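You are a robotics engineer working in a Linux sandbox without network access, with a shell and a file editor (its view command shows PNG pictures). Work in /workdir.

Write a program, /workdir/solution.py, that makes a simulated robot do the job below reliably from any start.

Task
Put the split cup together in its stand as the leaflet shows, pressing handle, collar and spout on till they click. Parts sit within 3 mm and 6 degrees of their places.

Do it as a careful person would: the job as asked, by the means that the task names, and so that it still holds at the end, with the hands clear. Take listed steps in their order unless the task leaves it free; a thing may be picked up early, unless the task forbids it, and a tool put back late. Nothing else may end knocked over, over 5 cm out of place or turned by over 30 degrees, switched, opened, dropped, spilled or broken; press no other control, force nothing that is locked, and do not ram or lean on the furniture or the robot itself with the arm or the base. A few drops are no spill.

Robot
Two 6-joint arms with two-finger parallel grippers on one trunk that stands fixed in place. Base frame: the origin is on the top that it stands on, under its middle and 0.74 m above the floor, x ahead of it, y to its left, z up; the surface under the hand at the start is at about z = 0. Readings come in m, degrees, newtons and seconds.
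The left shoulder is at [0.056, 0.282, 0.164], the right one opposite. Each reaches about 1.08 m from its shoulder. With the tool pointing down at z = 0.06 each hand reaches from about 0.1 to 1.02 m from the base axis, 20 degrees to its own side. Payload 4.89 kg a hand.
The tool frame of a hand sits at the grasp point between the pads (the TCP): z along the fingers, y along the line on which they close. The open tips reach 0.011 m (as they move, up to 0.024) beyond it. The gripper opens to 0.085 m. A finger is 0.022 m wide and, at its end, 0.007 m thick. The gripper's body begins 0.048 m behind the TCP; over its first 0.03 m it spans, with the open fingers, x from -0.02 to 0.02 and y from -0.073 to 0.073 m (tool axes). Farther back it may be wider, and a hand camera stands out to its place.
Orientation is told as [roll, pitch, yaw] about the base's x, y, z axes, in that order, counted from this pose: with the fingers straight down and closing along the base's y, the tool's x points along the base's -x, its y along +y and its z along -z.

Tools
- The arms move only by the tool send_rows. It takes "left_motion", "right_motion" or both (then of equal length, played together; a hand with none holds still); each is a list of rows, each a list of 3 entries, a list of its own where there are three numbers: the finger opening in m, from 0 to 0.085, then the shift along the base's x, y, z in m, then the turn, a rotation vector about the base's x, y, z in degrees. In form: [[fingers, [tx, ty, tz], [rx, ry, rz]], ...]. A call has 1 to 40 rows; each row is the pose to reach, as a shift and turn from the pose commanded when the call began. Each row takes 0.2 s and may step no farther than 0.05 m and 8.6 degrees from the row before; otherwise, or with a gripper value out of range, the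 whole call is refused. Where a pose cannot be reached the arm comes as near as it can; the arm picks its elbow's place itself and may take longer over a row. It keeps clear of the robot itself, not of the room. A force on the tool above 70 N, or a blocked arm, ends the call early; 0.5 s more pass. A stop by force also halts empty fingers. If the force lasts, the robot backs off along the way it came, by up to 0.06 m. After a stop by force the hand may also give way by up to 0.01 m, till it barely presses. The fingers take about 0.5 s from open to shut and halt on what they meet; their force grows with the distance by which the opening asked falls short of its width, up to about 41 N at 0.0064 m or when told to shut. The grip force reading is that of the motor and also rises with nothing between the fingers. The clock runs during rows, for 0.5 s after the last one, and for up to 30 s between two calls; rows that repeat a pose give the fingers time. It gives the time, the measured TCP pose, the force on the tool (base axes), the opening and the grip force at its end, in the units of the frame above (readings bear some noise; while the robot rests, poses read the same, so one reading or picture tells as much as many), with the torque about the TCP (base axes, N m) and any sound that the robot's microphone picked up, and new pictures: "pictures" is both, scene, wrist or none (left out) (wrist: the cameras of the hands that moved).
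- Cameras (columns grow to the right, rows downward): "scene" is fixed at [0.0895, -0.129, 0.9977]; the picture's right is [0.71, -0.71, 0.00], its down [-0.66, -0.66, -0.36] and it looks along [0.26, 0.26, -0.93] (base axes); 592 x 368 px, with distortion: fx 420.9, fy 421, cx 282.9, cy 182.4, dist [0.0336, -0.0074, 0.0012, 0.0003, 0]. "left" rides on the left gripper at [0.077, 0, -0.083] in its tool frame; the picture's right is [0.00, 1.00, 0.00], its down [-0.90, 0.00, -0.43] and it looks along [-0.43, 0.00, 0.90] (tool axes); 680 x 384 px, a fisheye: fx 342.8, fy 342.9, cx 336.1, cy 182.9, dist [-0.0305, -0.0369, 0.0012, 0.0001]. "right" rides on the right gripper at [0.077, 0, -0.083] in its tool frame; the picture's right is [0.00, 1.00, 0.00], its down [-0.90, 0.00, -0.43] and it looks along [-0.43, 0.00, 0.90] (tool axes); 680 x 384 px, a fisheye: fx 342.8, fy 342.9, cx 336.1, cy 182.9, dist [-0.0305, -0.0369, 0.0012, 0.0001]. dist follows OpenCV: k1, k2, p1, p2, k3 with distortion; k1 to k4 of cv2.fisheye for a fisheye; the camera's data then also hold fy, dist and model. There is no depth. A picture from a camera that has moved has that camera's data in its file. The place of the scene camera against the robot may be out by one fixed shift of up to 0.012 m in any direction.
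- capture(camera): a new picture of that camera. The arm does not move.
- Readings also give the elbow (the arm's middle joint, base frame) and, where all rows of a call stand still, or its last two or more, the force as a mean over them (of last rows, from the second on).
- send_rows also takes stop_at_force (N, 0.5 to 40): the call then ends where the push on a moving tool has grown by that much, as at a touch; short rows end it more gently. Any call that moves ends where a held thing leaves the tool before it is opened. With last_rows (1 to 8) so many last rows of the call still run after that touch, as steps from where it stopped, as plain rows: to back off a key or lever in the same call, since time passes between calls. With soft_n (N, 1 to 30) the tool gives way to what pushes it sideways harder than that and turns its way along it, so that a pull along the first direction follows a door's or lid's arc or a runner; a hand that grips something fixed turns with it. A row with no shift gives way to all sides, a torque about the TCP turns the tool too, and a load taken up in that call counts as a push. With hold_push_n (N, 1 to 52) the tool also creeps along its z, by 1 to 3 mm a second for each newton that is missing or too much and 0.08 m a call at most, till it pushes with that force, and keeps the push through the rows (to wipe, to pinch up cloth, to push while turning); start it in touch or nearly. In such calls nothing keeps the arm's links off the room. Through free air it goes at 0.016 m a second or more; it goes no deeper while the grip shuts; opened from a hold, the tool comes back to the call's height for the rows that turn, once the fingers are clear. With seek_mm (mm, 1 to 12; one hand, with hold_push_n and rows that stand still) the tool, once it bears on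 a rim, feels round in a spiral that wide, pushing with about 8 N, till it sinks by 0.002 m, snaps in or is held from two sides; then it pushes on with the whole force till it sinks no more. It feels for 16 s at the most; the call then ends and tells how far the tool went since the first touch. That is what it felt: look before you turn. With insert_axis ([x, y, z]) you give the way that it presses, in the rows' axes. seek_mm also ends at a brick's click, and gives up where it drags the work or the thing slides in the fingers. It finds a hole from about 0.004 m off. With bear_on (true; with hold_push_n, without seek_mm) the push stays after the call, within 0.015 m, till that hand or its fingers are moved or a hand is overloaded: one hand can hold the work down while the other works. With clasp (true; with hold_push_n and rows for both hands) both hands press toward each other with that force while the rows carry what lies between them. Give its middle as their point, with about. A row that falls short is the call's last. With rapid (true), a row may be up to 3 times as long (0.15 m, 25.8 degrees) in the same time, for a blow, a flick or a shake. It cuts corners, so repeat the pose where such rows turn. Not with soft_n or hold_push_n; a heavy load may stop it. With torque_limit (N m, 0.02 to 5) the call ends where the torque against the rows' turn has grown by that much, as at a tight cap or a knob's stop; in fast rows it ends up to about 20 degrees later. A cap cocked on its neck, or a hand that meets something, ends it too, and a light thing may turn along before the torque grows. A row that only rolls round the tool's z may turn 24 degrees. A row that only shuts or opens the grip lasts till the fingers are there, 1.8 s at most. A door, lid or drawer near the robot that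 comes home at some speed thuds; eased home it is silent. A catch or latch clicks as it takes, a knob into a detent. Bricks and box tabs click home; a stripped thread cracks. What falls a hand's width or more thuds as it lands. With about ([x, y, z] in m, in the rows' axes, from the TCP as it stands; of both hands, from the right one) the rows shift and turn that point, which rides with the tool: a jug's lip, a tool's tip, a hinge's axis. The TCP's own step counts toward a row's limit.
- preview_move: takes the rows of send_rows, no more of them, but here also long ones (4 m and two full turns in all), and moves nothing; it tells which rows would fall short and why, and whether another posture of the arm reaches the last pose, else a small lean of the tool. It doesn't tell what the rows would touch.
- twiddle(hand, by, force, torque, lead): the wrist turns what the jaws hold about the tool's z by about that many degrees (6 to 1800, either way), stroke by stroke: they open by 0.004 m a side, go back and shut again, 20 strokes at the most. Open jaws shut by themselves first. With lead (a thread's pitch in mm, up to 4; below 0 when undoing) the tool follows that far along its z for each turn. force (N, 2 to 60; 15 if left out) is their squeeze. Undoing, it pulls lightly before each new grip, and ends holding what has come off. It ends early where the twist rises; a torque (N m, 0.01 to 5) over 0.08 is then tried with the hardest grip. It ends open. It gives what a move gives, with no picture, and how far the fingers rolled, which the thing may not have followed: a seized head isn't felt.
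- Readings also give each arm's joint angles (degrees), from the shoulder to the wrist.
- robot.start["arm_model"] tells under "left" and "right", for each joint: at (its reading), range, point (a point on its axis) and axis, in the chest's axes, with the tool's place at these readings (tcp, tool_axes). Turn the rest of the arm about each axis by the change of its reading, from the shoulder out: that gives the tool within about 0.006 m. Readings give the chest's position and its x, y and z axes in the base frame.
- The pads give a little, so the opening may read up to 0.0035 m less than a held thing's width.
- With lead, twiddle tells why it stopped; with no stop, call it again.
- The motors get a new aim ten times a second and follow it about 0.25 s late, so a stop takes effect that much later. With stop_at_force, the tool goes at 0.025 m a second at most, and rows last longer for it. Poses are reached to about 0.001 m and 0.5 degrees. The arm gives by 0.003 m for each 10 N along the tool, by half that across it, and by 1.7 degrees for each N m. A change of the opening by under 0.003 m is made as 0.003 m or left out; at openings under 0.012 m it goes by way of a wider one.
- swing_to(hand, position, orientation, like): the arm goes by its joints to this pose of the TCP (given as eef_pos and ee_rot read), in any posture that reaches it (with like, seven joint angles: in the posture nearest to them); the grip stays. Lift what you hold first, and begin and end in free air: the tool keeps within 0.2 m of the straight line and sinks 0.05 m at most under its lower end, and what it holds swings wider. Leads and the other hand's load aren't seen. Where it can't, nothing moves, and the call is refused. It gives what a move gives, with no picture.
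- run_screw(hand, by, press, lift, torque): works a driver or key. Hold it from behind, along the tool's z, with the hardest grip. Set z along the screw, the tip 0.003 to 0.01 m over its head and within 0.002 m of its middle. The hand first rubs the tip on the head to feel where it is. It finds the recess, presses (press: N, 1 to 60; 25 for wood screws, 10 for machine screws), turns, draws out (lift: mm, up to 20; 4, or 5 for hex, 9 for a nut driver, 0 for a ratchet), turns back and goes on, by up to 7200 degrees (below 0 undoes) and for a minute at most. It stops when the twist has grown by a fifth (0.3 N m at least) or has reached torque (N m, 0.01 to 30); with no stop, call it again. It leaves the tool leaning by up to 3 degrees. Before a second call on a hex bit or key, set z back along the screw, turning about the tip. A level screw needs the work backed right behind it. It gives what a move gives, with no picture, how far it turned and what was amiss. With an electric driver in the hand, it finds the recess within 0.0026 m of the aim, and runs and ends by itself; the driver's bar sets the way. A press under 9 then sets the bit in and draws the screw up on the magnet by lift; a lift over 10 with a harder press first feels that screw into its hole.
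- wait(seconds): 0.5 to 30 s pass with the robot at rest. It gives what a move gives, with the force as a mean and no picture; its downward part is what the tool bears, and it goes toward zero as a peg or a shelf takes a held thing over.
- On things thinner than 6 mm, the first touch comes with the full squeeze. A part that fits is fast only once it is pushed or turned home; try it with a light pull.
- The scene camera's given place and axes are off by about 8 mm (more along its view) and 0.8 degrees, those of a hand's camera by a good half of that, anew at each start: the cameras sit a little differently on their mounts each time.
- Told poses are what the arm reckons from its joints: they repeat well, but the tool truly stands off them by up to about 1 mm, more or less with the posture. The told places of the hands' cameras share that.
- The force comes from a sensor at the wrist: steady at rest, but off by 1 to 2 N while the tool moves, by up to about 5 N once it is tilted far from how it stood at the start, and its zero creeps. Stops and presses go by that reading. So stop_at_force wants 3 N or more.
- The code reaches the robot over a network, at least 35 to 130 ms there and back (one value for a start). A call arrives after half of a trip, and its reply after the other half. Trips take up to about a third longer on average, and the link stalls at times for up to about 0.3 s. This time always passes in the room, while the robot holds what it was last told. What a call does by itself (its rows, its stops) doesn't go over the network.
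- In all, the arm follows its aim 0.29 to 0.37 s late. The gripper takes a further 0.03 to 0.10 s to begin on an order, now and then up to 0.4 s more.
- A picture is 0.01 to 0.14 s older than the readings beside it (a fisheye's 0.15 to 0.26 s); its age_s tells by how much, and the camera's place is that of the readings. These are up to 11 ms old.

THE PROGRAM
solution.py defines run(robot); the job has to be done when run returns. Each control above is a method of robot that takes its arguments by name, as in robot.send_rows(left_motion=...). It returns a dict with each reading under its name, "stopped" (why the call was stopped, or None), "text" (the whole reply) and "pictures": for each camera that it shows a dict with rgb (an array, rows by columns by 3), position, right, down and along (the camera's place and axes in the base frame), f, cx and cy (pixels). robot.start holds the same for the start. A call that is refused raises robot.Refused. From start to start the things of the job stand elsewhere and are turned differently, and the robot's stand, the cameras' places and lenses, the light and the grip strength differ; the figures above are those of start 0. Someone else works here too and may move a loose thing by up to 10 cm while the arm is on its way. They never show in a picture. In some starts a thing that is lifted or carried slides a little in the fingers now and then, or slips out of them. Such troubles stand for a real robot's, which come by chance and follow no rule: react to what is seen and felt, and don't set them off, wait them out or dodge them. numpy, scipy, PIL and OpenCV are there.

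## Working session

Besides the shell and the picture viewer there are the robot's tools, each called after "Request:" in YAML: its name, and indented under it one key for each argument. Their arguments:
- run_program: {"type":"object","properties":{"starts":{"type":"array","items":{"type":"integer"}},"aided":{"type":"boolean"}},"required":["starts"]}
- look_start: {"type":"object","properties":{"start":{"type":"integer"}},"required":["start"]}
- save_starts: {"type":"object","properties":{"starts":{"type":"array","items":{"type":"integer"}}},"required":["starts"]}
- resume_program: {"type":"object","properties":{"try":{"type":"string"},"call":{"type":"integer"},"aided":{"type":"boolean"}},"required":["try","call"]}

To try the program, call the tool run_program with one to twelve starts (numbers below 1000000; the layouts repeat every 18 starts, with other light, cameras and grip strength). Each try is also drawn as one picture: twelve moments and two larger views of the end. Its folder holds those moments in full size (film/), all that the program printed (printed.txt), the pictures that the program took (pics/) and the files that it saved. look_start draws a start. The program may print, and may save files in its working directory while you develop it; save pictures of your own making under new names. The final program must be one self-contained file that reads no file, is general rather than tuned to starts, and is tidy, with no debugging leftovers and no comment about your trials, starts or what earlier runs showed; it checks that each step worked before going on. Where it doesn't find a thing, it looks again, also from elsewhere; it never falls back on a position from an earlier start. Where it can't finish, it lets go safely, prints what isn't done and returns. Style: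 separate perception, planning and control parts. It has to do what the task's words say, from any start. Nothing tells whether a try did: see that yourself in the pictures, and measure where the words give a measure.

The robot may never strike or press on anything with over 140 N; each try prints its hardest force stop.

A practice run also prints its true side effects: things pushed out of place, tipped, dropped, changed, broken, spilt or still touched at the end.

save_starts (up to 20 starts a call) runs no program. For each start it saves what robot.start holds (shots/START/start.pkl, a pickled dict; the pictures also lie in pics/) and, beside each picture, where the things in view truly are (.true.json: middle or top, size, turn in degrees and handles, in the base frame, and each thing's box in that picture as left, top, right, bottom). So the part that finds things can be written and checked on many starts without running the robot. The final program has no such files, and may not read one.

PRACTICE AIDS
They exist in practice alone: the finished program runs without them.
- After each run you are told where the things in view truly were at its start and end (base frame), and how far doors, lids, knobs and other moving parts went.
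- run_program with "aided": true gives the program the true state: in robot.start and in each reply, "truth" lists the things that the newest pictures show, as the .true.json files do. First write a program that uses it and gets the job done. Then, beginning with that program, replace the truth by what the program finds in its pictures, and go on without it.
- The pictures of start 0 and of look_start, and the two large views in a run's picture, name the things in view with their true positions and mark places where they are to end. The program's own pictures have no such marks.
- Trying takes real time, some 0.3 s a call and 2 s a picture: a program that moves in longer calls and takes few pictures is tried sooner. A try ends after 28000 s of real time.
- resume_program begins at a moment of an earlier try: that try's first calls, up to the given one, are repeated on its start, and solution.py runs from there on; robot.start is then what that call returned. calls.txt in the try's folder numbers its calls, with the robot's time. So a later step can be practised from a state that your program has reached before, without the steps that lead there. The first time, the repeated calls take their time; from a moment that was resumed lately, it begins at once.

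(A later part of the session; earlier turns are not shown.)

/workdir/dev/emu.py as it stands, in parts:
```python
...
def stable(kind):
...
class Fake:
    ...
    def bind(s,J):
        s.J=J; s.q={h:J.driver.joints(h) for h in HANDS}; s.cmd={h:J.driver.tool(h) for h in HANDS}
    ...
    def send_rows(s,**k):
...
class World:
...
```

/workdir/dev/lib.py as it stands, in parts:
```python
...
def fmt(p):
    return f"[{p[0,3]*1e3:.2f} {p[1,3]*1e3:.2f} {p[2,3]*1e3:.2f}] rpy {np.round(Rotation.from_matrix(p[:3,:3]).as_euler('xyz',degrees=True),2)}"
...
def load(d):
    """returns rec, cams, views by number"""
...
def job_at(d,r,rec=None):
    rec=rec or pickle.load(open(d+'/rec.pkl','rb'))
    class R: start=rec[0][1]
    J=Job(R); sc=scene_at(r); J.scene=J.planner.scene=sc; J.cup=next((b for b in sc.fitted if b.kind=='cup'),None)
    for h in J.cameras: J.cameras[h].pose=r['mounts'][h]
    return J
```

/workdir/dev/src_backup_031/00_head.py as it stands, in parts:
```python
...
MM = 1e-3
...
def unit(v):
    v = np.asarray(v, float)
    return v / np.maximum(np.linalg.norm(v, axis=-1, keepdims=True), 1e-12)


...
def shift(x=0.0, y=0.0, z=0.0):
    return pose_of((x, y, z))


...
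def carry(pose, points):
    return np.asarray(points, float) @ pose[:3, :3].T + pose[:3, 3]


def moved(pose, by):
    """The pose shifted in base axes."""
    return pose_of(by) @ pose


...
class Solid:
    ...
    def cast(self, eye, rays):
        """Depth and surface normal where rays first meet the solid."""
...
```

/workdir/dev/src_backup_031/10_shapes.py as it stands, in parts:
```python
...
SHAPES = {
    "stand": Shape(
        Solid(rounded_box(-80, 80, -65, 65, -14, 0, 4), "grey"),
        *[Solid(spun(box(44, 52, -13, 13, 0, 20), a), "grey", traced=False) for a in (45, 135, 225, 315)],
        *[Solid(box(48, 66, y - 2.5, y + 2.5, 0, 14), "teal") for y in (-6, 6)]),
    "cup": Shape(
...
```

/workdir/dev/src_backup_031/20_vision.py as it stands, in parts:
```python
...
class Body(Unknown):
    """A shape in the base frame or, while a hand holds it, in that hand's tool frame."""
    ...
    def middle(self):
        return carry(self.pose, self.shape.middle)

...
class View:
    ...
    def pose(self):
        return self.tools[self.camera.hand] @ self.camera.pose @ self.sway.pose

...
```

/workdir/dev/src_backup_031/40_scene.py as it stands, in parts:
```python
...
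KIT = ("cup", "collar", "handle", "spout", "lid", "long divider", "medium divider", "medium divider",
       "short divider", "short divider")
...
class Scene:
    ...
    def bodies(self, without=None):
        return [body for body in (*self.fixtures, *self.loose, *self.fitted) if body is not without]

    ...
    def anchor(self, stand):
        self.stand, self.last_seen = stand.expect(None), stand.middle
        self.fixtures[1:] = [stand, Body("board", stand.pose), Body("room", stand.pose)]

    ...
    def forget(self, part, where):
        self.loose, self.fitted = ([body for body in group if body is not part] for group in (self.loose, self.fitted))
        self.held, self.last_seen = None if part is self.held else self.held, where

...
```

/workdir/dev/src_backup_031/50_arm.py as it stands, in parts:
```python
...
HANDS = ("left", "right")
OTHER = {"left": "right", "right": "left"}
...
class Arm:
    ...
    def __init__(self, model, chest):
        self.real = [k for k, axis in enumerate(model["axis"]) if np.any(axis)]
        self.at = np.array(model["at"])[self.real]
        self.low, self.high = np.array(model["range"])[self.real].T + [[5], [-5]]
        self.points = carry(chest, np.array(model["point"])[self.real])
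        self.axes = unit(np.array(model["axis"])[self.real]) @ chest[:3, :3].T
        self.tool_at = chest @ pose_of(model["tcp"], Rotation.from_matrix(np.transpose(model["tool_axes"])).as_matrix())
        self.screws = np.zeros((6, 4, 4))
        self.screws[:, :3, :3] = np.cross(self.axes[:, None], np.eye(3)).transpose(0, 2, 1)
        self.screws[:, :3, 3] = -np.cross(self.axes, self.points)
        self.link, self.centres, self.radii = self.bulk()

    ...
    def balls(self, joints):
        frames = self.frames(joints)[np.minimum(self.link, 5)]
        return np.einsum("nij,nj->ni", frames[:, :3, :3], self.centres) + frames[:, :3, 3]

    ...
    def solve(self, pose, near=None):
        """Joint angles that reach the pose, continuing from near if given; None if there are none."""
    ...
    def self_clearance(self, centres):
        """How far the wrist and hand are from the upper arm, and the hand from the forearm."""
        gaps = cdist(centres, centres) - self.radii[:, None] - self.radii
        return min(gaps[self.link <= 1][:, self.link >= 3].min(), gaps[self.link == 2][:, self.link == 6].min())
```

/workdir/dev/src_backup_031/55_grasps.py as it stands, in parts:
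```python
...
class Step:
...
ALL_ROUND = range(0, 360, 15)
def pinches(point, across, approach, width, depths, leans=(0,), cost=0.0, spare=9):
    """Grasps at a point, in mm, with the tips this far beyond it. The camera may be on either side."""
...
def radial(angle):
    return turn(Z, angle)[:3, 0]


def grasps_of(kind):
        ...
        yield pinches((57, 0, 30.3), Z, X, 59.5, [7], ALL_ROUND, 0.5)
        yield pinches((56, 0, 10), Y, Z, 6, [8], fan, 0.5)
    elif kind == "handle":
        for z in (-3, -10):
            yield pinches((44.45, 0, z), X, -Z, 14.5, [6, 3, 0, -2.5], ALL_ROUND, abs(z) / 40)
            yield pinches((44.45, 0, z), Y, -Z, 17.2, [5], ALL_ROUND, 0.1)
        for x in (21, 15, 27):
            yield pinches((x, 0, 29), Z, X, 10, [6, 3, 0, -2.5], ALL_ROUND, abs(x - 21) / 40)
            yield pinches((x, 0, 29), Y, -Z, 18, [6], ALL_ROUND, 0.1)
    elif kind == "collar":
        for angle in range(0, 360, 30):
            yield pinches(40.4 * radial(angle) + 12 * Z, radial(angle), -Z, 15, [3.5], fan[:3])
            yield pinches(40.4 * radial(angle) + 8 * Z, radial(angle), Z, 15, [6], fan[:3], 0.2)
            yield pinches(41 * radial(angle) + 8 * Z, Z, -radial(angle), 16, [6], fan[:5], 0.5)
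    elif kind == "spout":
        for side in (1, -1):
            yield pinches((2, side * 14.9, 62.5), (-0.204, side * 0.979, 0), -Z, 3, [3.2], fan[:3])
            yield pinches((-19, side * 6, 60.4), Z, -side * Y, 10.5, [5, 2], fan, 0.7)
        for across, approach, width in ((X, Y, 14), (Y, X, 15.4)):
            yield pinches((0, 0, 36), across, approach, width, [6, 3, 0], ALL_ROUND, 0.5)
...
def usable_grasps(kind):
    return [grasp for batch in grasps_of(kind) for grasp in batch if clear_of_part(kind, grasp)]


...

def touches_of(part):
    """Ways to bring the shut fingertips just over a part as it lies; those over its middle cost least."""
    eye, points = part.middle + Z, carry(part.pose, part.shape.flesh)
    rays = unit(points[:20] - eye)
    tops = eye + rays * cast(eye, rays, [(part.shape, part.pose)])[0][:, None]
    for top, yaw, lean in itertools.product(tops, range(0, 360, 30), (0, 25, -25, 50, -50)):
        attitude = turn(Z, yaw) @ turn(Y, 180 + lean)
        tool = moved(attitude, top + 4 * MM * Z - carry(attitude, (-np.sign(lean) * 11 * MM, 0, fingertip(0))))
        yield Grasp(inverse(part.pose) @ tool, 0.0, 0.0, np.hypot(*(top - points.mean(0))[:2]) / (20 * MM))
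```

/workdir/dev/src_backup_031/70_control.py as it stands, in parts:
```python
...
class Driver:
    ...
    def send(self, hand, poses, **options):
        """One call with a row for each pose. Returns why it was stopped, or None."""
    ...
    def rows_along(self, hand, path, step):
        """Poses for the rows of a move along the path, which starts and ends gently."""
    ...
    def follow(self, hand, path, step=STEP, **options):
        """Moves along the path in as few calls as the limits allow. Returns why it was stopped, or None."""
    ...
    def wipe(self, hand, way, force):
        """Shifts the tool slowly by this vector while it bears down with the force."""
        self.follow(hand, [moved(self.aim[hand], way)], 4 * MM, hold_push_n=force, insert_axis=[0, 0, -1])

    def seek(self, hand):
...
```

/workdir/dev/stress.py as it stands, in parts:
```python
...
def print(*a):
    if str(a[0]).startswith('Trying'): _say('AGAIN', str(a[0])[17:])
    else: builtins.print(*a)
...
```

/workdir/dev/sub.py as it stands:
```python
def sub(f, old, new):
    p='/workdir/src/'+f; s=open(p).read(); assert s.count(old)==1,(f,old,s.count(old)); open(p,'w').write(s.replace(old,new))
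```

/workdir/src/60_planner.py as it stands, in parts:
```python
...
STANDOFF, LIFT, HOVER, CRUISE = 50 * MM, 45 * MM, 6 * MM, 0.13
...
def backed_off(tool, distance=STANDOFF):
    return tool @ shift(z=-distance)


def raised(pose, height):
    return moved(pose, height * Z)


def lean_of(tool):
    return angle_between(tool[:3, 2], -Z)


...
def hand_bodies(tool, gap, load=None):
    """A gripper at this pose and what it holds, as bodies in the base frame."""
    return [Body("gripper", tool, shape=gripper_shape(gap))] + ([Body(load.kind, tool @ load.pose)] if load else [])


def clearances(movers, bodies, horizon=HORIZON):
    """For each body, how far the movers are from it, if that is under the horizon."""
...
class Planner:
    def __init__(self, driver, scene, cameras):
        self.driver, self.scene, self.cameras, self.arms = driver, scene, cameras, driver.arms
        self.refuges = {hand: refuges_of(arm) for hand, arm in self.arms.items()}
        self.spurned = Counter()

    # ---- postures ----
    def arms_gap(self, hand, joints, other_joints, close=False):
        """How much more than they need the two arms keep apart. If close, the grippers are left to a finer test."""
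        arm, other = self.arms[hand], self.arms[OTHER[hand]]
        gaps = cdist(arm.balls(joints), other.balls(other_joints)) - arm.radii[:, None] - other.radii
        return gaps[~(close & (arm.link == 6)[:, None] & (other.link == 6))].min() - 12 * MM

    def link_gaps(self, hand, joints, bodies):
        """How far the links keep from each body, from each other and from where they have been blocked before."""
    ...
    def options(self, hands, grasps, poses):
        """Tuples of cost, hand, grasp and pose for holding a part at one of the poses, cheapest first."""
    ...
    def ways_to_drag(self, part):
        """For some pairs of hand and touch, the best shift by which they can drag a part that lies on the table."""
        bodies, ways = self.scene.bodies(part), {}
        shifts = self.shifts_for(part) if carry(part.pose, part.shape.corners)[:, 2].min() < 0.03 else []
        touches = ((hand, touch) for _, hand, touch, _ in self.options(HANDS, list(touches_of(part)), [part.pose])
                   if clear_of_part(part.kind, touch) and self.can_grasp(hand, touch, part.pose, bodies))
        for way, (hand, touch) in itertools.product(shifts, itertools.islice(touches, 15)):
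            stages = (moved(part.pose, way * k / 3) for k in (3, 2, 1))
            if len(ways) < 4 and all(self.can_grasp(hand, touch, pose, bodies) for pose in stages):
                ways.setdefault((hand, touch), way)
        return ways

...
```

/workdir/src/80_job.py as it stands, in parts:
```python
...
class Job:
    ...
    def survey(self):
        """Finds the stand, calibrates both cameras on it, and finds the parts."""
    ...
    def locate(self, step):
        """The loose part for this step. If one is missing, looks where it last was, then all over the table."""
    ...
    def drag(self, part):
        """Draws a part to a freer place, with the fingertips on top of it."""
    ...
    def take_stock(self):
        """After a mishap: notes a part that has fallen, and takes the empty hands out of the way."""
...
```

View /workdir/dev/sheet.png

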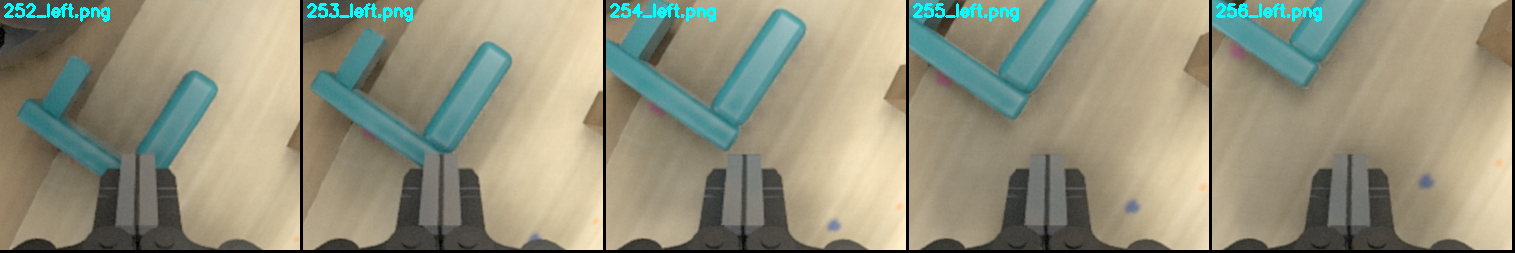

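```bash
cd /workdir && cat > solution.py <<'EOF'
import numpy as np
def run(robot):
    way = np.array([0.063, -0.049, 0])
    rows = [[0, [0, 0, 0], [0, 0, 0]]] * 8 + [[0, (way * (i + 1) / 22).tolist(), [0, 0, 0]] for i in range(22)]
    r = robot.send_rows(left_motion=rows + rows[-1:] * 2, hold_push_n=5, insert_axis=[0, 0, -1], pictures='wrist')
    print(r['left_eef_pos'], r['left_ft_force'], r['left_ft_torque'], r['stopped'])
EOF
cat > dev/m.py <<'EOF'
import sys; sys.argv=sys.argv[:1]
exec(open('/workdir/dev/emu.py').read())
W=World(15,'plain',33); F=Fake(W.st); J=Job(F); F.bind(J); J.scene.anchor(Body('stand',W.S)); P=J.planner
for seed in (0,1):
  W=World(15,'plain',seed); part=[b for b in W.true if b.kind=='handle'][0]; print(fmt(part.pose))
  J.scene.loose=[b for b in W.true if b.kind in('handle','collar','spout','lid')]; bodies=J.scene.bodies(part); rows=[]
  for _,h,g,_ in P.options(['left'],usable_grasps('handle'),[part.pose]):
    tool=part.pose@g.pose; arm=P.arms[h]; q=arm.solve(tool)
    if q is None: continue
    out=[]
    for t in (tool,backed_off(tool),raised(tool,LIFT/3),raised(tool,LIFT)):
        j=arm.solve(t,q)
        out.append((-99,-99,-99) if j is None else (P.link_gaps(h,j,bodies)[:-1].min()/MM-4,arm.self_clearance(arm.balls(j))/MM,clearances(hand_bodies(t,g.opening),bodies).min()/MM-1.2))
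    out=np.array(out); rows.append((out[:2].min(),out.min(),g,out,q))
  rows.sort(key=lambda r:-r[0])
  for a,b,g,out,q in rows[:10]: print('%.1f %.1f'%(a,b),fmt(g.pose),'lean %.0f'%lean_of(part.pose@g.pose),out.round(0).tolist())
EOF
python3 dev/m.py
```

```text
[146.12 371.29 18.00] rpy [-90.   0.  -4.]
0.0 0.0 [44.45 -17.31 -20.31] rpy [  0. -45. -90.] lean 45 [[0.0, 14.0, 0.0], [0.0, 20.0, 14.0], [0.0, 13.0, 14.0], [0.0, 14.0, 14.0]]
0.0 0.0 [44.45 -19.08 -22.08] rpy [  0. -45. -90.] lean 45 [[0.0, 14.0, 2.0], [0.0, 20.0, 14.0], [0.0, 14.0, 14.0], [0.0, 14.0, 14.0]]
0.0 0.0 [44.45 -17.31 -27.31] rpy [  0. -45. -90.] lean 45 [[0.0, 15.0, 0.0], [0.0, 21.0, 14.0], [0.0, 15.0, 14.0], [0.0, 15.0, 14.0]]
0.0 0.0 [44.45 -17.31 -20.31] rpy [ 0. 45. 90.] lean 45 [[0.0, 15.0, 0.0], [0.0, 37.0, 14.0], [0.0, 13.0, 14.0], [0.0, 14.0, 14.0]]
0.0 0.0 [44.45 -19.08 -29.08] rpy [  0. -45. -90.] lean 45 [[0.0, 15.0, 2.0], [0.0, 22.0, 14.0], [0.0, 15.0, 14.0], [0.0, 15.0, 14.0]]
0.0 0.0 [44.45 -19.08 -22.08] rpy [ 0. 45. 90.] lean 45 [[0.0, 16.0, 2.0], [0.0, 38.0, 14.0], [0.0, 14.0, 14.0], [0.0, 15.0, 14.0]]
0.0 0.0 [44.45 -17.31 -27.31] rpy [ 0. 45. 90.] lean 45 [[0.0, 19.0, 0.0], [0.0, 41.0, 14.0], [0.0, 18.0, 14.0], [0.0, 19.0, 14.0]]
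0.0 0.0 [44.45 -19.08 -29.08] rpy [ 0. 45. 90.] lean 45 [[0.0, 20.0, 2.0], [0.0, 42.0, 14.0], [0.0, 19.0, 14.0], [0.0, 20.0, 14.0]]
-0.3 -0.3 [44.45 -13.49 -26.36] rpy [  0. -30. -90.] lean 60 [[0.0, 6.0, -0.0], [0.0, 19.0, 14.0], [0.0, 6.0, 14.0], [0.0, 6.0, 14.0]]
-0.3 -0.3 [44.45 -13.49 -33.36] rpy [  0. -30. -90.] lean 60 [[0.0, 9.0, -0.0], [0.0, 21.0, 14.0], [0.0, 9.0, 14.0], [0.0, 9.0, 14.0]]
[146.98 383.57 18.00] rpy [90.  0. -4.]
-1.3 -8.1 [28.50 23.38 29.00] rpy [ 90.   0. -30.] lean 30 [[0.0, -1.0, 5.0], [0.0, 19.0, 14.0], [0.0, -2.0, 14.0], [0.0, -8.0, 14.0]]
-34.0 -34.0 [28.50 23.38 29.00] rpy [-90.   0. 150.] lean 30 [[0.0, -34.0, 5.0], [0.0, 4.0, 14.0], [0.0, -32.0, 14.0], [0.0, -19.0, 14.0]]
-56.3 -58.0 [44.45 13.49 -33.36] rpy [  0. -30.  90.] lean 60 [[0.0, -56.0, -0.0], [0.0, -14.0, 14.0], [0.0, -58.0, 9.0], [0.0, -49.0, 14.0]]
-58.1 -60.2 [44.45 12.24 -31.20] rpy [  0. -30.  90.] lean 60 [[0.0, -58.0, -2.0], [0.0, -16.0, 14.0], [0.0, -60.0, 8.0], [0.0, -51.0, 14.0]]
-60.0 -62.7 [44.45 10.74 -28.60] rpy [  0. -30.  90.] lean 60 [[0.0, -60.0, -3.0], [0.0, -19.0, 14.0], [0.0, -63.0, 7.0], [0.0, -54.0, 13.0]]
-61.9 -65.3 [44.45 9.24 -26.00] rpy [  0. -30.  90.] lean 60 [[0.0, -62.0, -5.0], [0.0, -22.0, 14.0], [0.0, -65.0, 6.0], [0.0, -57.0, 12.0]]
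-63.0 -64.9 [44.45 13.49 -26.36] rpy [  0. -30.  90.] lean 60 [[0.0, -63.0, -0.0], [0.0, -21.0, 14.0], [0.0, -65.0, 7.0], [0.0, -54.0, 13.0]]
-64.6 -67.1 [44.45 12.24 -24.20] rpy [  0. -30.  90.] lean 60 [[0.0, -65.0, -2.0], [0.0, -23.0, 14.0], [0.0, -67.0, 6.0], [0.0, -57.0, 12.0]]
-66.5 -69.7 [44.45 10.74 -21.60] rpy [  0. -30.  90.] lean 60 [[0.0, -67.0, -3.0], [0.0, -26.0, 14.0], [0.0, -70.0, 5.0], [0.0, -60.0, 10.0]]
-68.2 -72.2 [44.45 9.24 -19.00] rpy [  0. -30.  90.] lean 60 [[0.0, -68.0, -5.0], [0.0, -29.0, 14.0], [0.0, -72.0, 4.0], [0.0, -63.0, 9.0]]
```

Request:
resume_program:
  try: "036_start177"
  call: 212

```text
start 177: the program ran to its end; ended at 477 s after 1 calls; force stops 0; side effects: split board is still touched; picture: runs/038_start177/film.png
truly, at the start (base frame, m): split cup middle [0.208, 0.261, 0.049], turned 10.0 degrees; long divider middle [0.234, -0.14, 0.047], turned -90.0 degrees; medium divider middle [0.324, -0.14, 0.047], turned -90.0 degrees; medium divider middle [0.414, -0.14, 0.047], turned -90.0 degrees; short divider middle [0.279, -0.27, 0.047], turned -90.0 degrees; short divider middle [0.369, -0.27, 0.047], turned -90.0 degrees; dust lid middle [0.433, 0.06, 0.026], turned -90.0 degrees; cup handle middle [0.167, 0.376, 0.018], turned -4.0 degrees; cup collar middle [0.413, 0.271, 0.017], turned -154.0 degrees; cup spout middle [0.398, 0.37, 0.076], turned -90.0 degrees; split cup leaflet middle [0.598, 0.06, 0.133], turned -90.0 degrees; split cup board middle [0.323, 0.06, 0.033], turned -90.0 degrees; cup stand middle [0.293, 0.06, 0.026], turned -90.0 degrees
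truly, at the end (base frame, m): split cup middle [0.293, 0.06, 0.063], turned -89.0 degrees; long divider middle [0.293, 0.061, 0.065], turned -89.0 degrees; medium divider middle [0.306, 0.06, 0.065], turned -89.0 degrees; medium divider middle [0.279, 0.061, 0.065], turned -89.0 degrees; short divider middle [0.319, 0.061, 0.065], turned -90.0 degrees; short divider middle [0.266, 0.061, 0.065], turned -89.0 degrees; dust lid middle [0.433, 0.06, 0.026], turned -90.0 degrees; cup handle middle [0.165, 0.379, 0.018], turned -5.0 degrees; cup collar middle [0.413, 0.271, 0.017], turned -154.0 degrees; cup spout middle [0.398, 0.37, 0.076], turned -90.0 degrees; cup stand middle [0.293, 0.06, 0.026], turned -90.0 degrees; split cup board middle [0.323, 0.06, 0.033], turned -90.0 degrees; split cup leaflet middle [0.598, 0.06, 0.133], turned -90.0 degrees
[0.2541, 0.3005, 0.0351] [-2.0, 3.2, 5.3] [0.01, 0.21, 0.12] None
```

```bash
cd /workdir && cp dev/solution_036.py solution.py && echo restored
```

```text
restored
```

```bash
cd /workdir && cat > dev/m.py <<'EOF'
exec(open('/workdir/dev/lib.py').read())
for d in ('runs/035_start141','runs/035_start159'):
    rec=pickle.load(open(d+'/rec.pkl','rb'))
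    r=[r for k,r in rec if k=='plan' and r['args'][0][1][0]=='handle'][0]
    J=job_at(d,r,rec); P=J.planner; part=[b for b in J.scene.loose if b.kind=='handle'][0]; bodies=J.scene.bodies(part)
    print(d,fmt(part.pose),P.arms['left'].low,P.arms['left'].high,P.arms['left'].points[0])
    for h in HANDS:
        arm=P.arms[h]; lo,hi=arm.low.copy(),arm.high.copy(); arm.low=lo-30; arm.high=hi+30; rows=[]
        for _,_,g,_ in P.options([h],usable_grasps('handle'),[part.pose]):
            tool=part.pose@g.pose; q=arm.solve(tool)
            if q is None: continue
            out=[]
            for t in (tool,backed_off(tool),raised(tool,LIFT)):
                j=arm.solve(t,q)
                out.append((-99,)*4 if j is None else (min((j-lo).min(),(hi-j).min()),P.link_gaps(h,j,bodies)[:-1].min()/MM-4+.01,arm.self_clearance(arm.balls(j))/MM,clearances(hand_bodies(t,g.opening),bodies).min()/MM-1.2))
            way=max(P.arms_gap(h,q,f) for f in P.refuges[OTHER[h]])/MM-4
            out=np.array(out); rows.append((min(out.min(),way),way,g,out,q))
        rows.sort(key=lambda r:-r[0]); print(h,len(rows))
        for a,b,g,out,q in rows[:9 if h=='left' else 4]: print('  %.1f way %.0f'%(a,b),fmt(g.pose),'lean %.0f'%lean_of(part.pose@g.pose),out.round(0).astype(int).tolist(),q.round(0))
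EOF
python3 dev/m.py
```

```text
runs/035_start141 [147.80 383.09 19.43] rpy [89.76  0.35 -3.74] [-165.  -90.    7.  -61. -165. -170.] [165. 107. 159. 268. 165. 170.] [0.0599 0.4202 0.164 ]
left 134
  0.0 way 424 [44.45 19.08 16.08] rpy [180.  45.  90.] lean 45 [[0, 0, 5, 2], [9, 0, 17, 14], [5, 0, 5, 14]] [ 30. -12. 159. 123. 129. -55.]
  0.0 way 424 [44.45 19.08 16.08] rpy [180. -45. -90.] lean 45 [[0, 0, 5, 2], [9, 0, 28, 14], [5, 0, 5, 14]] [ 30. -12. 159. 123. 129. 125.]
  -0.1 way 426 [44.45 17.31 14.31] rpy [180. -45. -90.] lean 45 [[0, 0, 4, 1], [8, 0, 27, 14], [4, 0, 4, 14]] [ 30. -11. 159. 124. 129. 125.]
  -0.1 way 426 [44.45 17.31 14.31] rpy [180.  45.  90.] lean 45 [[0, 0, 4, 1], [8, 0, 17, 14], [4, 0, 4, 14]] [ 30. -11. 159. 124. 129. -55.]
  -0.8 way 430 [44.45 19.08 9.08] rpy [180. -45. -90.] lean 45 [[-1, 0, 1, 2], [8, 0, 24, 14], [4, 0, 1, 14]] [ 29. -12. 160. 124. 130. 123.]
  -0.8 way 430 [44.45 19.08 9.08] rpy [180.  45.  90.] lean 45 [[-1, 0, 1, 2], [8, 0, 16, 14], [4, 0, 1, 14]] [ 29. -13. 160. 124. 130. -57.]
  -1.2 way 432 [44.45 17.31 7.31] rpy [180. -45. -90.] lean 45 [[-1, 0, 1, 1], [7, 0, 22, 14], [3, 0, 0, 14]] [ 28. -12. 160. 126. 130. 123.]
  -1.2 way 432 [44.45 17.31 7.31] rpy [180.  45.  90.] lean 45 [[-1, 0, 1, 1], [7, 0, 16, 14], [3, 0, 0, 14]] [ 28. -12. 160. 126. 130. -57.]
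  -1.5 way 428 [44.45 15.19 12.19] rpy [180.  45.  90.] lean 45 [[-1, 0, 4, -2], [8, 0, 17, 14], [4, 0, 3, 14]] [ 29. -11. 160. 125. 129. -56.]
right 104
  -2.5 way -2 [28.50 23.38 29.00] rpy [ 90.   0. -30.] lean 30 [[54, 0, 135, 5], [51, 0, 135, 14], [53, 0, 135, 14]] [  63.   51.   62.  100.   62. -116.]
  -19.5 way -20 [44.45 15.19 12.19] rpy [180. -45. -90.] lean 45 [[60, -17, 121, -2], [55, 0, 122, 14], [62, 0, 121, 14]] [ 67.  47.  97. 187.  76. -14.]
  -19.5 way -20 [44.45 15.19 12.19] rpy [180.  45.  90.] lean 45 [[4, -17, 121, -2], [5, 0, 122, 14], [4, 0, 121, 14]] [ 67.  47.  97. 187.  76. 166.]
  -19.8 way -20 [44.45 15.19 5.19] rpy [180. -45. -90.] lean 45 [[60, -17, 121, -2], [57, 0, 122, 14], [63, 0, 121, 14]] [ 67.  47.  96. 186.  76. -14.]
runs/035_start159 [145.53 383.19 18.85] rpy [89.32  0.81 -3.61] [-165.  -90.    7.  -61. -165. -170.] [165. 107. 159. 268. 165. 170.] [0.06   0.42   0.1639]
left 134
  0.0 way 425 [44.45 19.08 16.08] rpy [180.  45.  90.] lean 44 [[0, 0, 3, 2], [8, 0, 18, 14], [4, 0, 3, 14]] [ 30. -12. 159. 123. 128. -55.]
  0.0 way 425 [44.45 19.08 16.08] rpy [180. -45. -90.] lean 44 [[0, 0, 3, 2], [8, 0, 26, 14], [4, 0, 3, 14]] [ 30. -12. 159. 123. 128. 124.]
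  -0.3 way 427 [44.45 17.31 14.31] rpy [180. -45. -90.] lean 44 [[0, 0, 3, 0], [8, 0, 25, 14], [4, 0, 2, 14]] [ 30. -12. 159. 124. 129. 124.]
  -0.3 way 427 [44.45 17.31 14.31] rpy [180.  45.  90.] lean 44 [[0, 0, 3, 0], [8, 0, 18, 14], [4, 0, 2, 14]] [ 30. -12. 159. 124. 129. -56.]
  -1.0 way 432 [44.45 19.08 9.08] rpy [180. -45. -90.] lean 44 [[-1, 0, -1, 2], [7, 0, 22, 14], [3, 0, -1, 14]] [ 28. -13. 160. 124. 129. 122.]
  -1.0 way 432 [44.45 19.08 9.08] rpy [180.  45.  90.] lean 44 [[-1, 0, -1, 2], [7, 0, 17, 14], [3, 0, -1, 14]] [ 28. -13. 160. 124. 129. -57.]
  -1.5 way 434 [44.45 17.31 7.31] rpy [180. -45. -90.] lean 44 [[-1, 0, -1, 0], [7, 0, 21, 14], [3, 0, -1, 14]] [ 28. -13. 160. 125. 129. 122.]
  -1.5 way 434 [44.45 17.31 7.31] rpy [180.  45.  90.] lean 44 [[-1, 0, -1, 0], [7, 0, 17, 14], [3, 0, -1, 14]] [ 28. -13. 160. 125. 129. -58.]
  -2.2 way 430 [44.45 15.19 12.19] rpy [180.  45.  90.] lean 44 [[-1, 0, 2, -2], [8, 0, 18, 14], [3, 0, 2, 14]] [ 29. -11. 160. 125. 129. -57.]
right 104
  -4.7 way -5 [28.50 23.38 29.00] rpy [ 90.   0. -30.] lean 31 [[54, 0, 136, 5], [50, 0, 135, 14], [52, 0, 136, 14]] [  63.   52.   61.   99.   62. -116.]
  -20.8 way -21 [44.45 15.19 12.19] rpy [180.  45.  90.] lean 44 [[4, -16, 121, -2], [5, 0, 122, 14], [4, 0, 121, 14]] [ 67.  47.  97. 186.  76. 166.]
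  -20.8 way -21 [44.45 15.19 12.19] rpy [180. -45. -90.] lean 44 [[60, -16, 121, -2], [56, 0, 122, 14], [62, 0, 121, 14]] [ 67.  47.  97. 186.  76. -14.]
  -20.9 way -21 [44.45 15.19 5.19] rpy [180.  45.  90.] lean 44 [[4, -16, 121, -2], [5, 0, 122, 14], [4, 0, 121, 14]] [ 67.  47.  95. 185.  76. 166.]
```

```bash
cd /workdir && cp -r src dev/src_backup_036 && cat > dev/m.py <<'EOF'
exec(open('/workdir/dev/sub.py').read())
sub('50_arm.py',".T + [[5], [-5]]",".T + [[3], [-3]]")
G='55_grasps.py'
sub(G,'''            yield pinches((x, 0, 29), Y, -Z, 18, [6], ALL_ROUND, 0.1)
''','''            yield pinches((x, 0, 29), Y, -Z, 18, [6], ALL_ROUND, 0.1)
        for x, z, across, width in ((44.45, 6.15, Z, 55.7), (0, 17.15, Z, 33.7), (20.5, 29, X, 63)):
            yield pinches((x, 0, z), across, Y, width, [4, 1], ALL_ROUND, 1.5, spare=12)
''')
sub(G,'''def touches_of(part):
    """Ways to bring the shut fingertips just over a part as it lies; those over its middle cost least."""
    eye, points = part.middle + Z, carry(part.pose, part.shape.flesh)
    rays = unit(points[:20] - eye)
    tops = eye + rays * cast(eye, rays, [(part.shape, part.pose)])[0][:, None]
    for top, yaw, lean in itertools.product(tops, range(0, 360, 30), (0, 25, -25, 50, -50)):
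''','''def touches_of(part, random):
    """Ways to bring the shut fingertips just over flat spots of a part as it lies; those over its middle cost least."""
    eye, points = part.middle + Z, random.permutation(carry(part.pose, part.shape.flesh))
    patches = points[:, None] + [np.zeros(3), *(3.5 * MM * radial(angle) for angle in range(0, 360, 45))]
    rays = unit(patches - eye)
    depths = np.minimum(cast(eye, rays.reshape(-1, 3), [(part.shape, part.pose)])[0], 2).reshape(len(points), -1)
    tops = (eye + rays[:, 0] * depths[:, :1])[np.ptp(depths, axis=1) < 3 * MM]
    for top, yaw, lean in itertools.product(tops[:20], range(0, 360, 30), (0, 25, -25, 50, -50)):
''')
P='60_planner.py'
sub(P,"        self.spurned = Counter()\n","        self.spurned, self.random = Counter(), np.random.default_rng(0)\n")
sub(P,'''        touches = ((hand, touch) for _, hand, touch, _ in self.options(HANDS, list(touches_of(part)), [part.pose])
''','''        options = self.options(HANDS, list(touches_of(part, self.random)), [part.pose])
        touches = ((hand, touch) for _, hand, touch, _ in options
''')
sub('70_control.py','''        """Shifts the tool slowly by this vector while it bears down with the force."""
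        self.follow(hand, [moved(self.aim[hand], way)], 4 * MM, hold_push_n=force, insert_axis=[0, 0, -1])
''','''        """Bears down with the force, then shifts the tool slowly by this vector while it keeps that up."""
        rows = 8 * [self.aim[hand]] + self.rows_along(hand, [moved(self.aim[hand], way)], 4 * MM)
        self.send(hand, rows + 2 * rows[-1:], hold_push_n=force, insert_axis=[0, 0, -1])
''')
EOF
python3 dev/m.py; grep -n "^def cast" -A22 src/00_head.py; grep -n "^def unit" -A3 src/00_head.py; cat > dev/m.py <<'EOF'
import sys; sys.argv=sys.argv[:1]
exec(open('/workdir/dev/emu.py').read())
rng=np.random.default_rng(0)
for kind in sorted(set(KIT)):
    print(kind,len(SHAPES[kind].flesh),[len(list(touches_of(Body(kind,shift(.3,0,.05)@p),rng)))//60 for p,w in sorted(stable(kind),key=lambda r:-r[1])[:8]])
print(len(usable_grasps('handle')))
EOF
python3 dev/m.py; W=200 dev/emu2.sh base 100 140 > /tmp/base.txt; grep -c " ok " /tmp/base.txt; grep -E "DRAG|FAIL|BASE|arms|PUTBACK|short" /tmp/base.txt
```

```text
29:def unit(v):
30-    v = np.asarray(v, float)
31-    return v / np.maximum(np.linalg.norm(v, axis=-1, keepdims=True), 1e-12)
32-
collar 155 [20, 20, 20, 20, 20, 20, 20, 20]
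cup 224 [20, 20, 20, 20, 20, 20, 20, 20]
handle 141 [20, 20, 20, 20, 9, 20, 20, 20]
lid 124 [20, 20, 0, 1, 0, 2, 0, 4]
long divider 108 [20, 20]
medium divider 104 [20, 20]
short divider 93 [20, 20]
spout 124 [20, 20, 14, 18, 0, 20]
856
40
100 L10 ok 25s handle at [0.158 0.367 0.009] {'the handle had to be dragged clear first.': 1} {'DRAG': 1, 'OUT handle [0.144 0.288 0.009] [ -0. -35.]': 1, 'HO-han': 1}
103 L13 ok 26s handle at [0.186 0.406 0.018] {'the handle had to be dragged clear first.': 1} {'DRAG': 1, 'HO-han': 1}
104 L14 ok 23s handle at [0.161 0.407 0.009] {'the handle had to be dragged clear first.': 1} {'arms:pick>dr>drag>back_off': 5, 'DRAG': 1, 'arms:work>take_stock>park': 1, 'OUT handle [0.147 0.329 0.00
108 L0 ok 21s handle at [0.162 0.358 0.009] {'the handle had to be dragged clear first.': 1} {'DRAG': 1, 'OUT handle [0.148 0.279 0.009] [-18. -30.]': 1, 'HO-han': 1}
109 L1 ok 20s handle at [0.162 0.411 0.009] {'the handle had to be dragged clear first.': 1} {'DRAG': 1, 'OUT handle [0.148 0.332 0.009] [61. 35.]': 1}
118 L10 ok 21s handle at [0.164 0.352 0.009] {'the handle had to be dragged clear first.': 1} {'DRAG': 1}
119 L11 ok 13s handle at [0.183 0.387 0.018]  {'OUT handle [0.183 0.387 0.018] []': 1, 'BASE:work>fit_part>pick>feel': 12, 'HO-han': 1, 'BASE:hand_over>travel_to>travel': 6}
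122 L14 ok 19s handle at [0.161 0.418 0.009] {'the handle had to be dragged clear first.': 1} {'DRAG': 1, 'OUT handle [0.147 0.497 0.009] [50.  0.]': 1}
123 L15 ok 20s handle at [0.192 0.401 0.018] {'there is no way to pass the handle to the other hand.': 1} {'OUT handle [0.192 0.401 0.018] [ 35. -35.]': 1, 'HO-han': 2, 'PUTBACK': 1}
139 L13 ok 27s handle at [0.192 0.375 0.018] {'there is no way to pass the handle to the other hand.': 1} {'OUT handle [0.192 0.375 0.018] [ 35. -35.]': 1, 'HO-han': 2, 'PUTBACK': 1}
```

```bash
cd /workdir && cat > dev/m.py <<'EOF'
exec(open('/workdir/dev/sub.py').read())
sub('55_grasps.py',"    tops = (eye + rays[:, 0] * depths[:, :1])[np.ptp(depths, axis=1) < 3 * MM]\n","    tops = (eye + rays[:, 0] * depths[:, :1])[np.argsort(np.ptp(depths, axis=1) > 3 * MM, kind=\"stable\")]\n")
EOF
python3 dev/m.py; python3 dev/build.py; cat >> solution.py <<'EOF'

def _work(job):
    job.survey()
    for kind in ('handle', 'collar', 'handle', 'handle'):
        step = Step(kind, 'stand', [np.eye(4)], 0.02)
        part = job.locate(step); before = part.middle.copy()
        try:
            job.drag(part)
        except Mishap as m:
            print('mishap', m)
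        planned = part.middle - before
        job.scene.forget(part, part.middle); job.take_stock()
        print(kind, before * 1e3, 'planned', planned * 1e3, 'got', (job.locate(step).middle - before) * 1e3)
Job.work = _work
EOF
```

```text
2342 lines
```

Request:
run_program:
  starts: [177,147,175]
  aided: true

```text
start 177: the program ran to its end; ended at 295 s after 100 calls; force stops 0; side effects: none; picture: runs/039_start177/film.png
truly, at the start (base frame, m): split cup middle [0.208, 0.261, 0.049], turned 10.0 degrees; long divider middle [0.234, -0.14, 0.047], turned -90.0 degrees; medium divider middle [0.324, -0.14, 0.047], turned -90.0 degrees; medium divider middle [0.414, -0.14, 0.047], turned -90.0 degrees; short divider middle [0.279, -0.27, 0.047], turned -90.0 degrees; short divider middle [0.369, -0.27, 0.047], turned -90.0 degrees; dust lid middle [0.433, 0.06, 0.026], turned -90.0 degrees; cup handle middle [0.167, 0.376, 0.018], turned -4.0 degrees; cup collar middle [0.413, 0.271, 0.017], turned -154.0 degrees; cup spout middle [0.398, 0.37, 0.076], turned -90.0 degrees; split cup leaflet middle [0.598, 0.06, 0.133], turned -90.0 degrees; split cup board middle [0.323, 0.06, 0.033], turned -90.0 degrees; cup stand middle [0.293, 0.06, 0.026], turned -90.0 degrees
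truly, at the end (base frame, m): split cup middle [0.208, 0.261, 0.049], turned 10.0 degrees; long divider middle [0.234, -0.14, 0.047], turned -90.0 degrees; medium divider middle [0.324, -0.14, 0.047], turned -90.0 degrees; medium divider middle [0.414, -0.14, 0.047], turned -90.0 degrees; short divider middle [0.279, -0.27, 0.047], turned -90.0 degrees; short divider middle [0.369, -0.27, 0.047], turned -90.0 degrees; dust lid middle [0.433, 0.06, 0.026], turned -90.0 degrees; cup handle middle [0.167, 0.376, 0.018], turned -4.0 degrees; cup collar middle [0.35, 0.274, 0.017], turned -154.0 degrees; cup spout middle [0.398, 0.37, 0.076], turned -90.0 degrees; split cup leaflet middle [0.598, 0.06, 0.133], turned -90.0 degrees; cup stand middle [0.293, 0.06, 0.026], turned -90.0 degrees; split cup board middle [0.323, 0.06, 0.033], turned -90.0 degrees
mishap there is no way to take the handle
handle [167.05 375.98  18.61] planned [0. 0. 0.] got [-0.17 -0.22  0.81]
mishap the collar is not seen where it was
collar [413.96 271.39  17.49] planned [0. 0. 0.] got [-63.24   2.84  -0.02]
mishap there is no way to take the handle
handle [166.88 375.77  19.42] planned [0. 0. 0.] got [ 0.01 -0.14 -0.4 ]
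mishap there is no way to take the handle
handle [166.89 375.63  19.02] planned [0. 0. 0.] got [ 0.03 -0.12  0.43]
Not fitted: cup, long divider, medium divider, medium divider, short divider, short divider, handle, collar, spout, lid

start 147: the program ran to its end; ended at 320 s after 106 calls; force stops 0; side effects: none; picture: runs/039_start147/film.png
truly, at the start (base frame, m): split cup middle [0.183, 0.215, 0.046], turned 29.0 degrees; long divider middle [0.284, -0.19, 0.047], turned -90.0 degrees; medium divider middle [0.374, -0.19, 0.047], turned -90.0 degrees; medium divider middle [0.464, -0.19, 0.047], turned -90.0 degrees; short divider middle [0.329, -0.32, 0.047], turned -90.0 degrees; short divider middle [0.419, -0.32, 0.047], turned -90.0 degrees; dust lid middle [0.483, 0.01, 0.026], turned -90.0 degrees; cup handle middle [0.306, 0.395, 0.018], turned 77.0 degrees; cup collar middle [0.427, 0.214, 0.017], turned 50.0 degrees; cup spout middle [0.448, 0.32, 0.076], turned -90.0 degrees; split cup leaflet middle [0.652, 0.042, 0.133], turned -90.0 degrees; split cup board middle [0.373, 0.01, 0.033], turned -90.0 degrees; cup stand middle [0.343, 0.01, 0.026], turned -90.0 degrees
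truly, at the end (base frame, m): split cup middle [0.183, 0.215, 0.046], turned 29.0 degrees; long divider middle [0.285, -0.19, 0.047], turned -90.0 degrees; medium divider middle [0.375, -0.19, 0.047], turned -90.0 degrees; medium divider middle [0.465, -0.19, 0.047], turned -90.0 degrees; short divider middle [0.33, -0.32, 0.047], turned -90.0 degrees; short divider middle [0.42, -0.32, 0.047], turned -90.0 degrees; dust lid middle [0.483, 0.01, 0.026], turned -90.0 degrees; cup handle middle [0.524, 0.398, 0.018], turned 80.0 degrees; cup collar middle [0.467, 0.146, 0.017], turned 50.0 degrees; cup spout middle [0.448, 0.32, 0.076], turned -90.0 degrees; split cup leaflet middle [0.652, 0.042, 0.133], turned -90.0 degrees; cup stand middle [0.343, 0.01, 0.026], turned -90.0 degrees; split cup board middle [0.373, 0.01, 0.033], turned -90.0 degrees
handle [306.63 396.14  19.03] planned [-1.1  -0.9  -1.02] got [77.92  0.64 -0.63]
collar [428.01 214.56  17.36] planned [ 39.44 -69.3   -0.94] got [ 38.63 -68.36   0.09]
handle [384.55 396.78  18.4 ] planned [79.45  0.27 -0.04] got [72.62  1.06 -0.01]
handle [457.17 397.84  18.39] planned [80.1   0.32 -0.28] got [66.16  1.09 -0.28]
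Not fitted: cup, long divider, medium divider, medium divider, short divider, short divider, handle, collar, spout, lid

start 175: the program ran to its end; ended at 377 s after 90 calls; force stops 0; side effects: none; picture: runs/039_start175/film.png
truly, at the start (base frame, m): split cup middle [0.134, 0.21, 0.046], turned 101.0 degrees; long divider middle [0.234, -0.14, 0.047], turned -90.0 degrees; medium divider middle [0.324, -0.14, 0.047], turned -90.0 degrees; medium divider middle [0.414, -0.14, 0.047], turned -90.0 degrees; short divider middle [0.279, -0.27, 0.047], turned -90.0 degrees; short divider middle [0.369, -0.27, 0.047], turned -90.0 degrees; dust lid middle [0.433, 0.06, 0.026], turned -90.0 degrees; cup handle middle [0.188, 0.429, 0.018], turned -26.0 degrees; cup collar middle [0.328, 0.226, 0.017], turned 132.0 degrees; cup spout middle [0.398, 0.37, 0.076], turned -90.0 degrees; split cup leaflet middle [0.598, 0.06, 0.133], turned -90.0 degrees; split cup board middle [0.323, 0.06, 0.033], turned -90.0 degrees; cup stand middle [0.293, 0.06, 0.026], turned -90.0 degrees
truly, at the end (base frame, m): split cup middle [0.134, 0.211, 0.046], turned 101.0 degrees; long divider middle [0.235, -0.138, 0.047], turned -90.0 degrees; medium divider middle [0.325, -0.138, 0.047], turned -90.0 degrees; medium divider middle [0.415, -0.138, 0.047], turned -90.0 degrees; dust lid middle [0.434, 0.061, 0.026], turned -90.0 degrees; cup handle middle [0.192, 0.444, 0.018], turned -27.0 degrees; cup collar middle [0.409, 0.228, 0.017], turned 132.0 degrees; cup spout middle [0.399, 0.372, 0.076], turned -90.0 degrees; cup stand middle [0.294, 0.062, 0.026], turned -90.0 degrees; split cup board middle [0.324, 0.062, 0.033], turned -90.0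 degrees; split cup leaflet middle [0.598, 0.06, 0.133], turned -90.0 degrees
handle [186.39 429.13  18.11] planned [13.8  77.76 -0.47] got [ 4.95 13.73  0.39]
collar [328.   226.55  17.16] planned [80.3   1.38 -1.75] got [80.29  1.77 -0.23]
mishap there is no way to take the handle
handle [191.34 442.86  18.5 ] planned [0. 0. 0.] got [-0.4   1.55 -0.02]
mishap there is no way to take the handle
handle [190.94 444.4   18.48] planned [0. 0. 0.] got [ 0.64 -0.15 -0.21]
Not fitted: cup, long divider, medium divider, medium divider, short divider, short divider, handle, collar, spout, lid
```

```bash
cd /workdir && cp dev/solution_036.py solution.py && echo restored
```

```text
restored
```

```bash
cd /workdir && grep -B2 -A7 -m1 "^TRACK.*handle" runs/039_start175/log.txt | cut -c1-250; grep -E "hold_push" runs/039_start1*/log.txt | cut -c1-250; grep -B1 -A5 -m1 "^TRACK.*handle" runs/039_start147/log.txt | cut -c1-250
```

```text
PLAN handle 0.2s ('left', 'grasp', '[35.8 36.9 34.6] rpy [117.9 -20.6 -55.3]', 'w', 0.0, 'lean 50')
  #31 wait ['head pan, tilt: [7.2, 65.4]']
TRACK v8 True handle [170.5 442.6 17.7] rpy [ 89.6   0.2 -25.8] sup 0.94 ev 326 vs truth [-1.7 -0.9 -0.4] tilt 90
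  #33 t=95.6 l n=11 g=0 d=[-19.3  31.9 -32.7] r=0  -> [187.8 396.   54.8] F [1.7, 0.5, -1.3] gap 0.0/28.9 head pan, tilt: [7.2, 65.4]
  #34 t=97.3 l n=10 g=0 d=[  0.   0. -10.] r=0 {'stop_at_force': 4} -> [188.2 395.8  50.8] F [1.7, 0.9, -0.8] gap 0.0/28.4 head pan, tilt: [7.2, 65.4] | stopped in row 6 (left hand): TOUCH
  #35 t=103.8 l n=33 g=0 d=[13.9 78.8  0. ] r=0 {'hold_push_n': 5, 'insert_axis': [0, 0, -1]} -> [200.7 467.9  36.8] F [1.5, 0.5, -1.5] gap 0.0/28.4 left hand out of reach, approached as far as the arm can: row 29 (row 29: the arm would meet the robo
  #36 t=106.5 l n=10 g=0 d=[ 19.  -33.2  32.1] r=0  -> [219.7 435.   69.4] F [1.3, 1.1, -1.9] gap 0.0/29.2 head pan, tilt: [7.2, 65.4]
  #37 wait ['head pan, tilt: [7.2, 65.4]']
  #38 t=113.4 l n=25 g=0 d=[ 189.1 -141.6  189.9] r=119  -> [409.2 293.  258.9] F [-0.5, -0.1, -0.5] gap 0.0/28.3 head pan, tilt: [7.2, 65.4]
  #39 t=114.9 l n=4 g=0 d=[11.  -8.2 11. ] r=8  -> [419.6 284.8 270.2] F [-0.3, 0.6, 0.0] gap 0.0/28.5 head pan, tilt: [7.2, 65.4]
runs/039_start147/log.txt:  #53 t=158.5 l n=33 g=0 d=[ 40.  -69.3   0. ] r=0 {'hold_push_n': 5, 'insert_axis': [0, 0, -1]} -> [506.  140.2  48.5] F [0.1, 0.6, 6.7] gap 0.0/37.2 
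runs/039_start147/log.txt:  #72 t=213.7 l n=33 g=0 d=[80.  0.  0.] r=0 {'hold_push_n': 5, 'insert_axis': [0, 0, -1]} -> [486.9 408.6  50.5] F [-2.6, -0.9, 6.9] gap 0.0/36.1 
runs/039_start147/log.txt:  #91 t=276.9 l n=33 g=0 d=[80.  0.  0.] r=0 {'hold_push_n': 5, 'insert_axis': [0, 0, -1]} -> [560.1 401.5  50.2] F [1.1, -0.6, 4.8] gap 0.0/36.7 
runs/039_start175/log.txt:  #35 t=103.8 l n=33 g=0 d=[13.9 78.8  0. ] r=0 {'hold_push_n': 5, 'insert_axis': [0, 0, -1]} -> [200.7 467.9  36.8] F [1.5, 0.5, -1.5] gap 0.0/28.4 left hand out of reach, approached as far as the arm can: row 29 (row 29: t
runs/039_start175/log.txt:  #49 t=198.9 l n=33 g=0 d=[80.  0.  0.] r=0 {'hold_push_n': 5, 'insert_axis': [0, 0, -1]} -> [445.8 221.6  48.7] F [-2.5, 0.0, 4.8] gap 0.0/27.2 head pan, tilt: [7.2, 65.4]
PLAN handle 0.2s ('left', 'grasp', '[26.1 37.2 27.0] rpy [ -85.5   77.6 -175.2]', 'w', 0.0, 'lean 0')
TRACK v8 True handle [294.9 376.7 18.3] rpy [91.   0.6 77. ] sup 0.79 ev 287 vs truth [-0.5  0.2  0. ] tilt 90
  #32 t=91.5 l n=11 g=0 d=[ -0.9  -1.1 -51.2] r=1  -> [327.8 396.2  55.3] F [-0.1, 0.0, -0.2] gap 0.0/35.3 
  #33 t=94.2 l n=10 g=0 d=[  0.   0. -10.] r=0 {'stop_at_force': 4} -> [327.8 396.1  45.3] F [0.2, -0.6, -0.1] gap 0.0/34.6 
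  #34 t=96.9 l n=10 g=0 d=[ 0.1  0.1 50. ] r=0  -> [327.5 396.   94.4] F [0.1, -0.2, -0.8] gap 0.0/34.9 
  #36 t=101.3 l n=12 g=0 d=[  92.4 -110.9  175.1] r=1  -> [420.2 285.2 269.6] F [-0.1, -0.3, 0.0] gap 0.0/35.1 
  #37 t=104.1 l n=10 g=0 d=[-84.  119.2  -6.5] r=35  -> [336.2 404.2 263.3] F [-1.4, -1.8, 0.9] gap 0.0/35.3 
```

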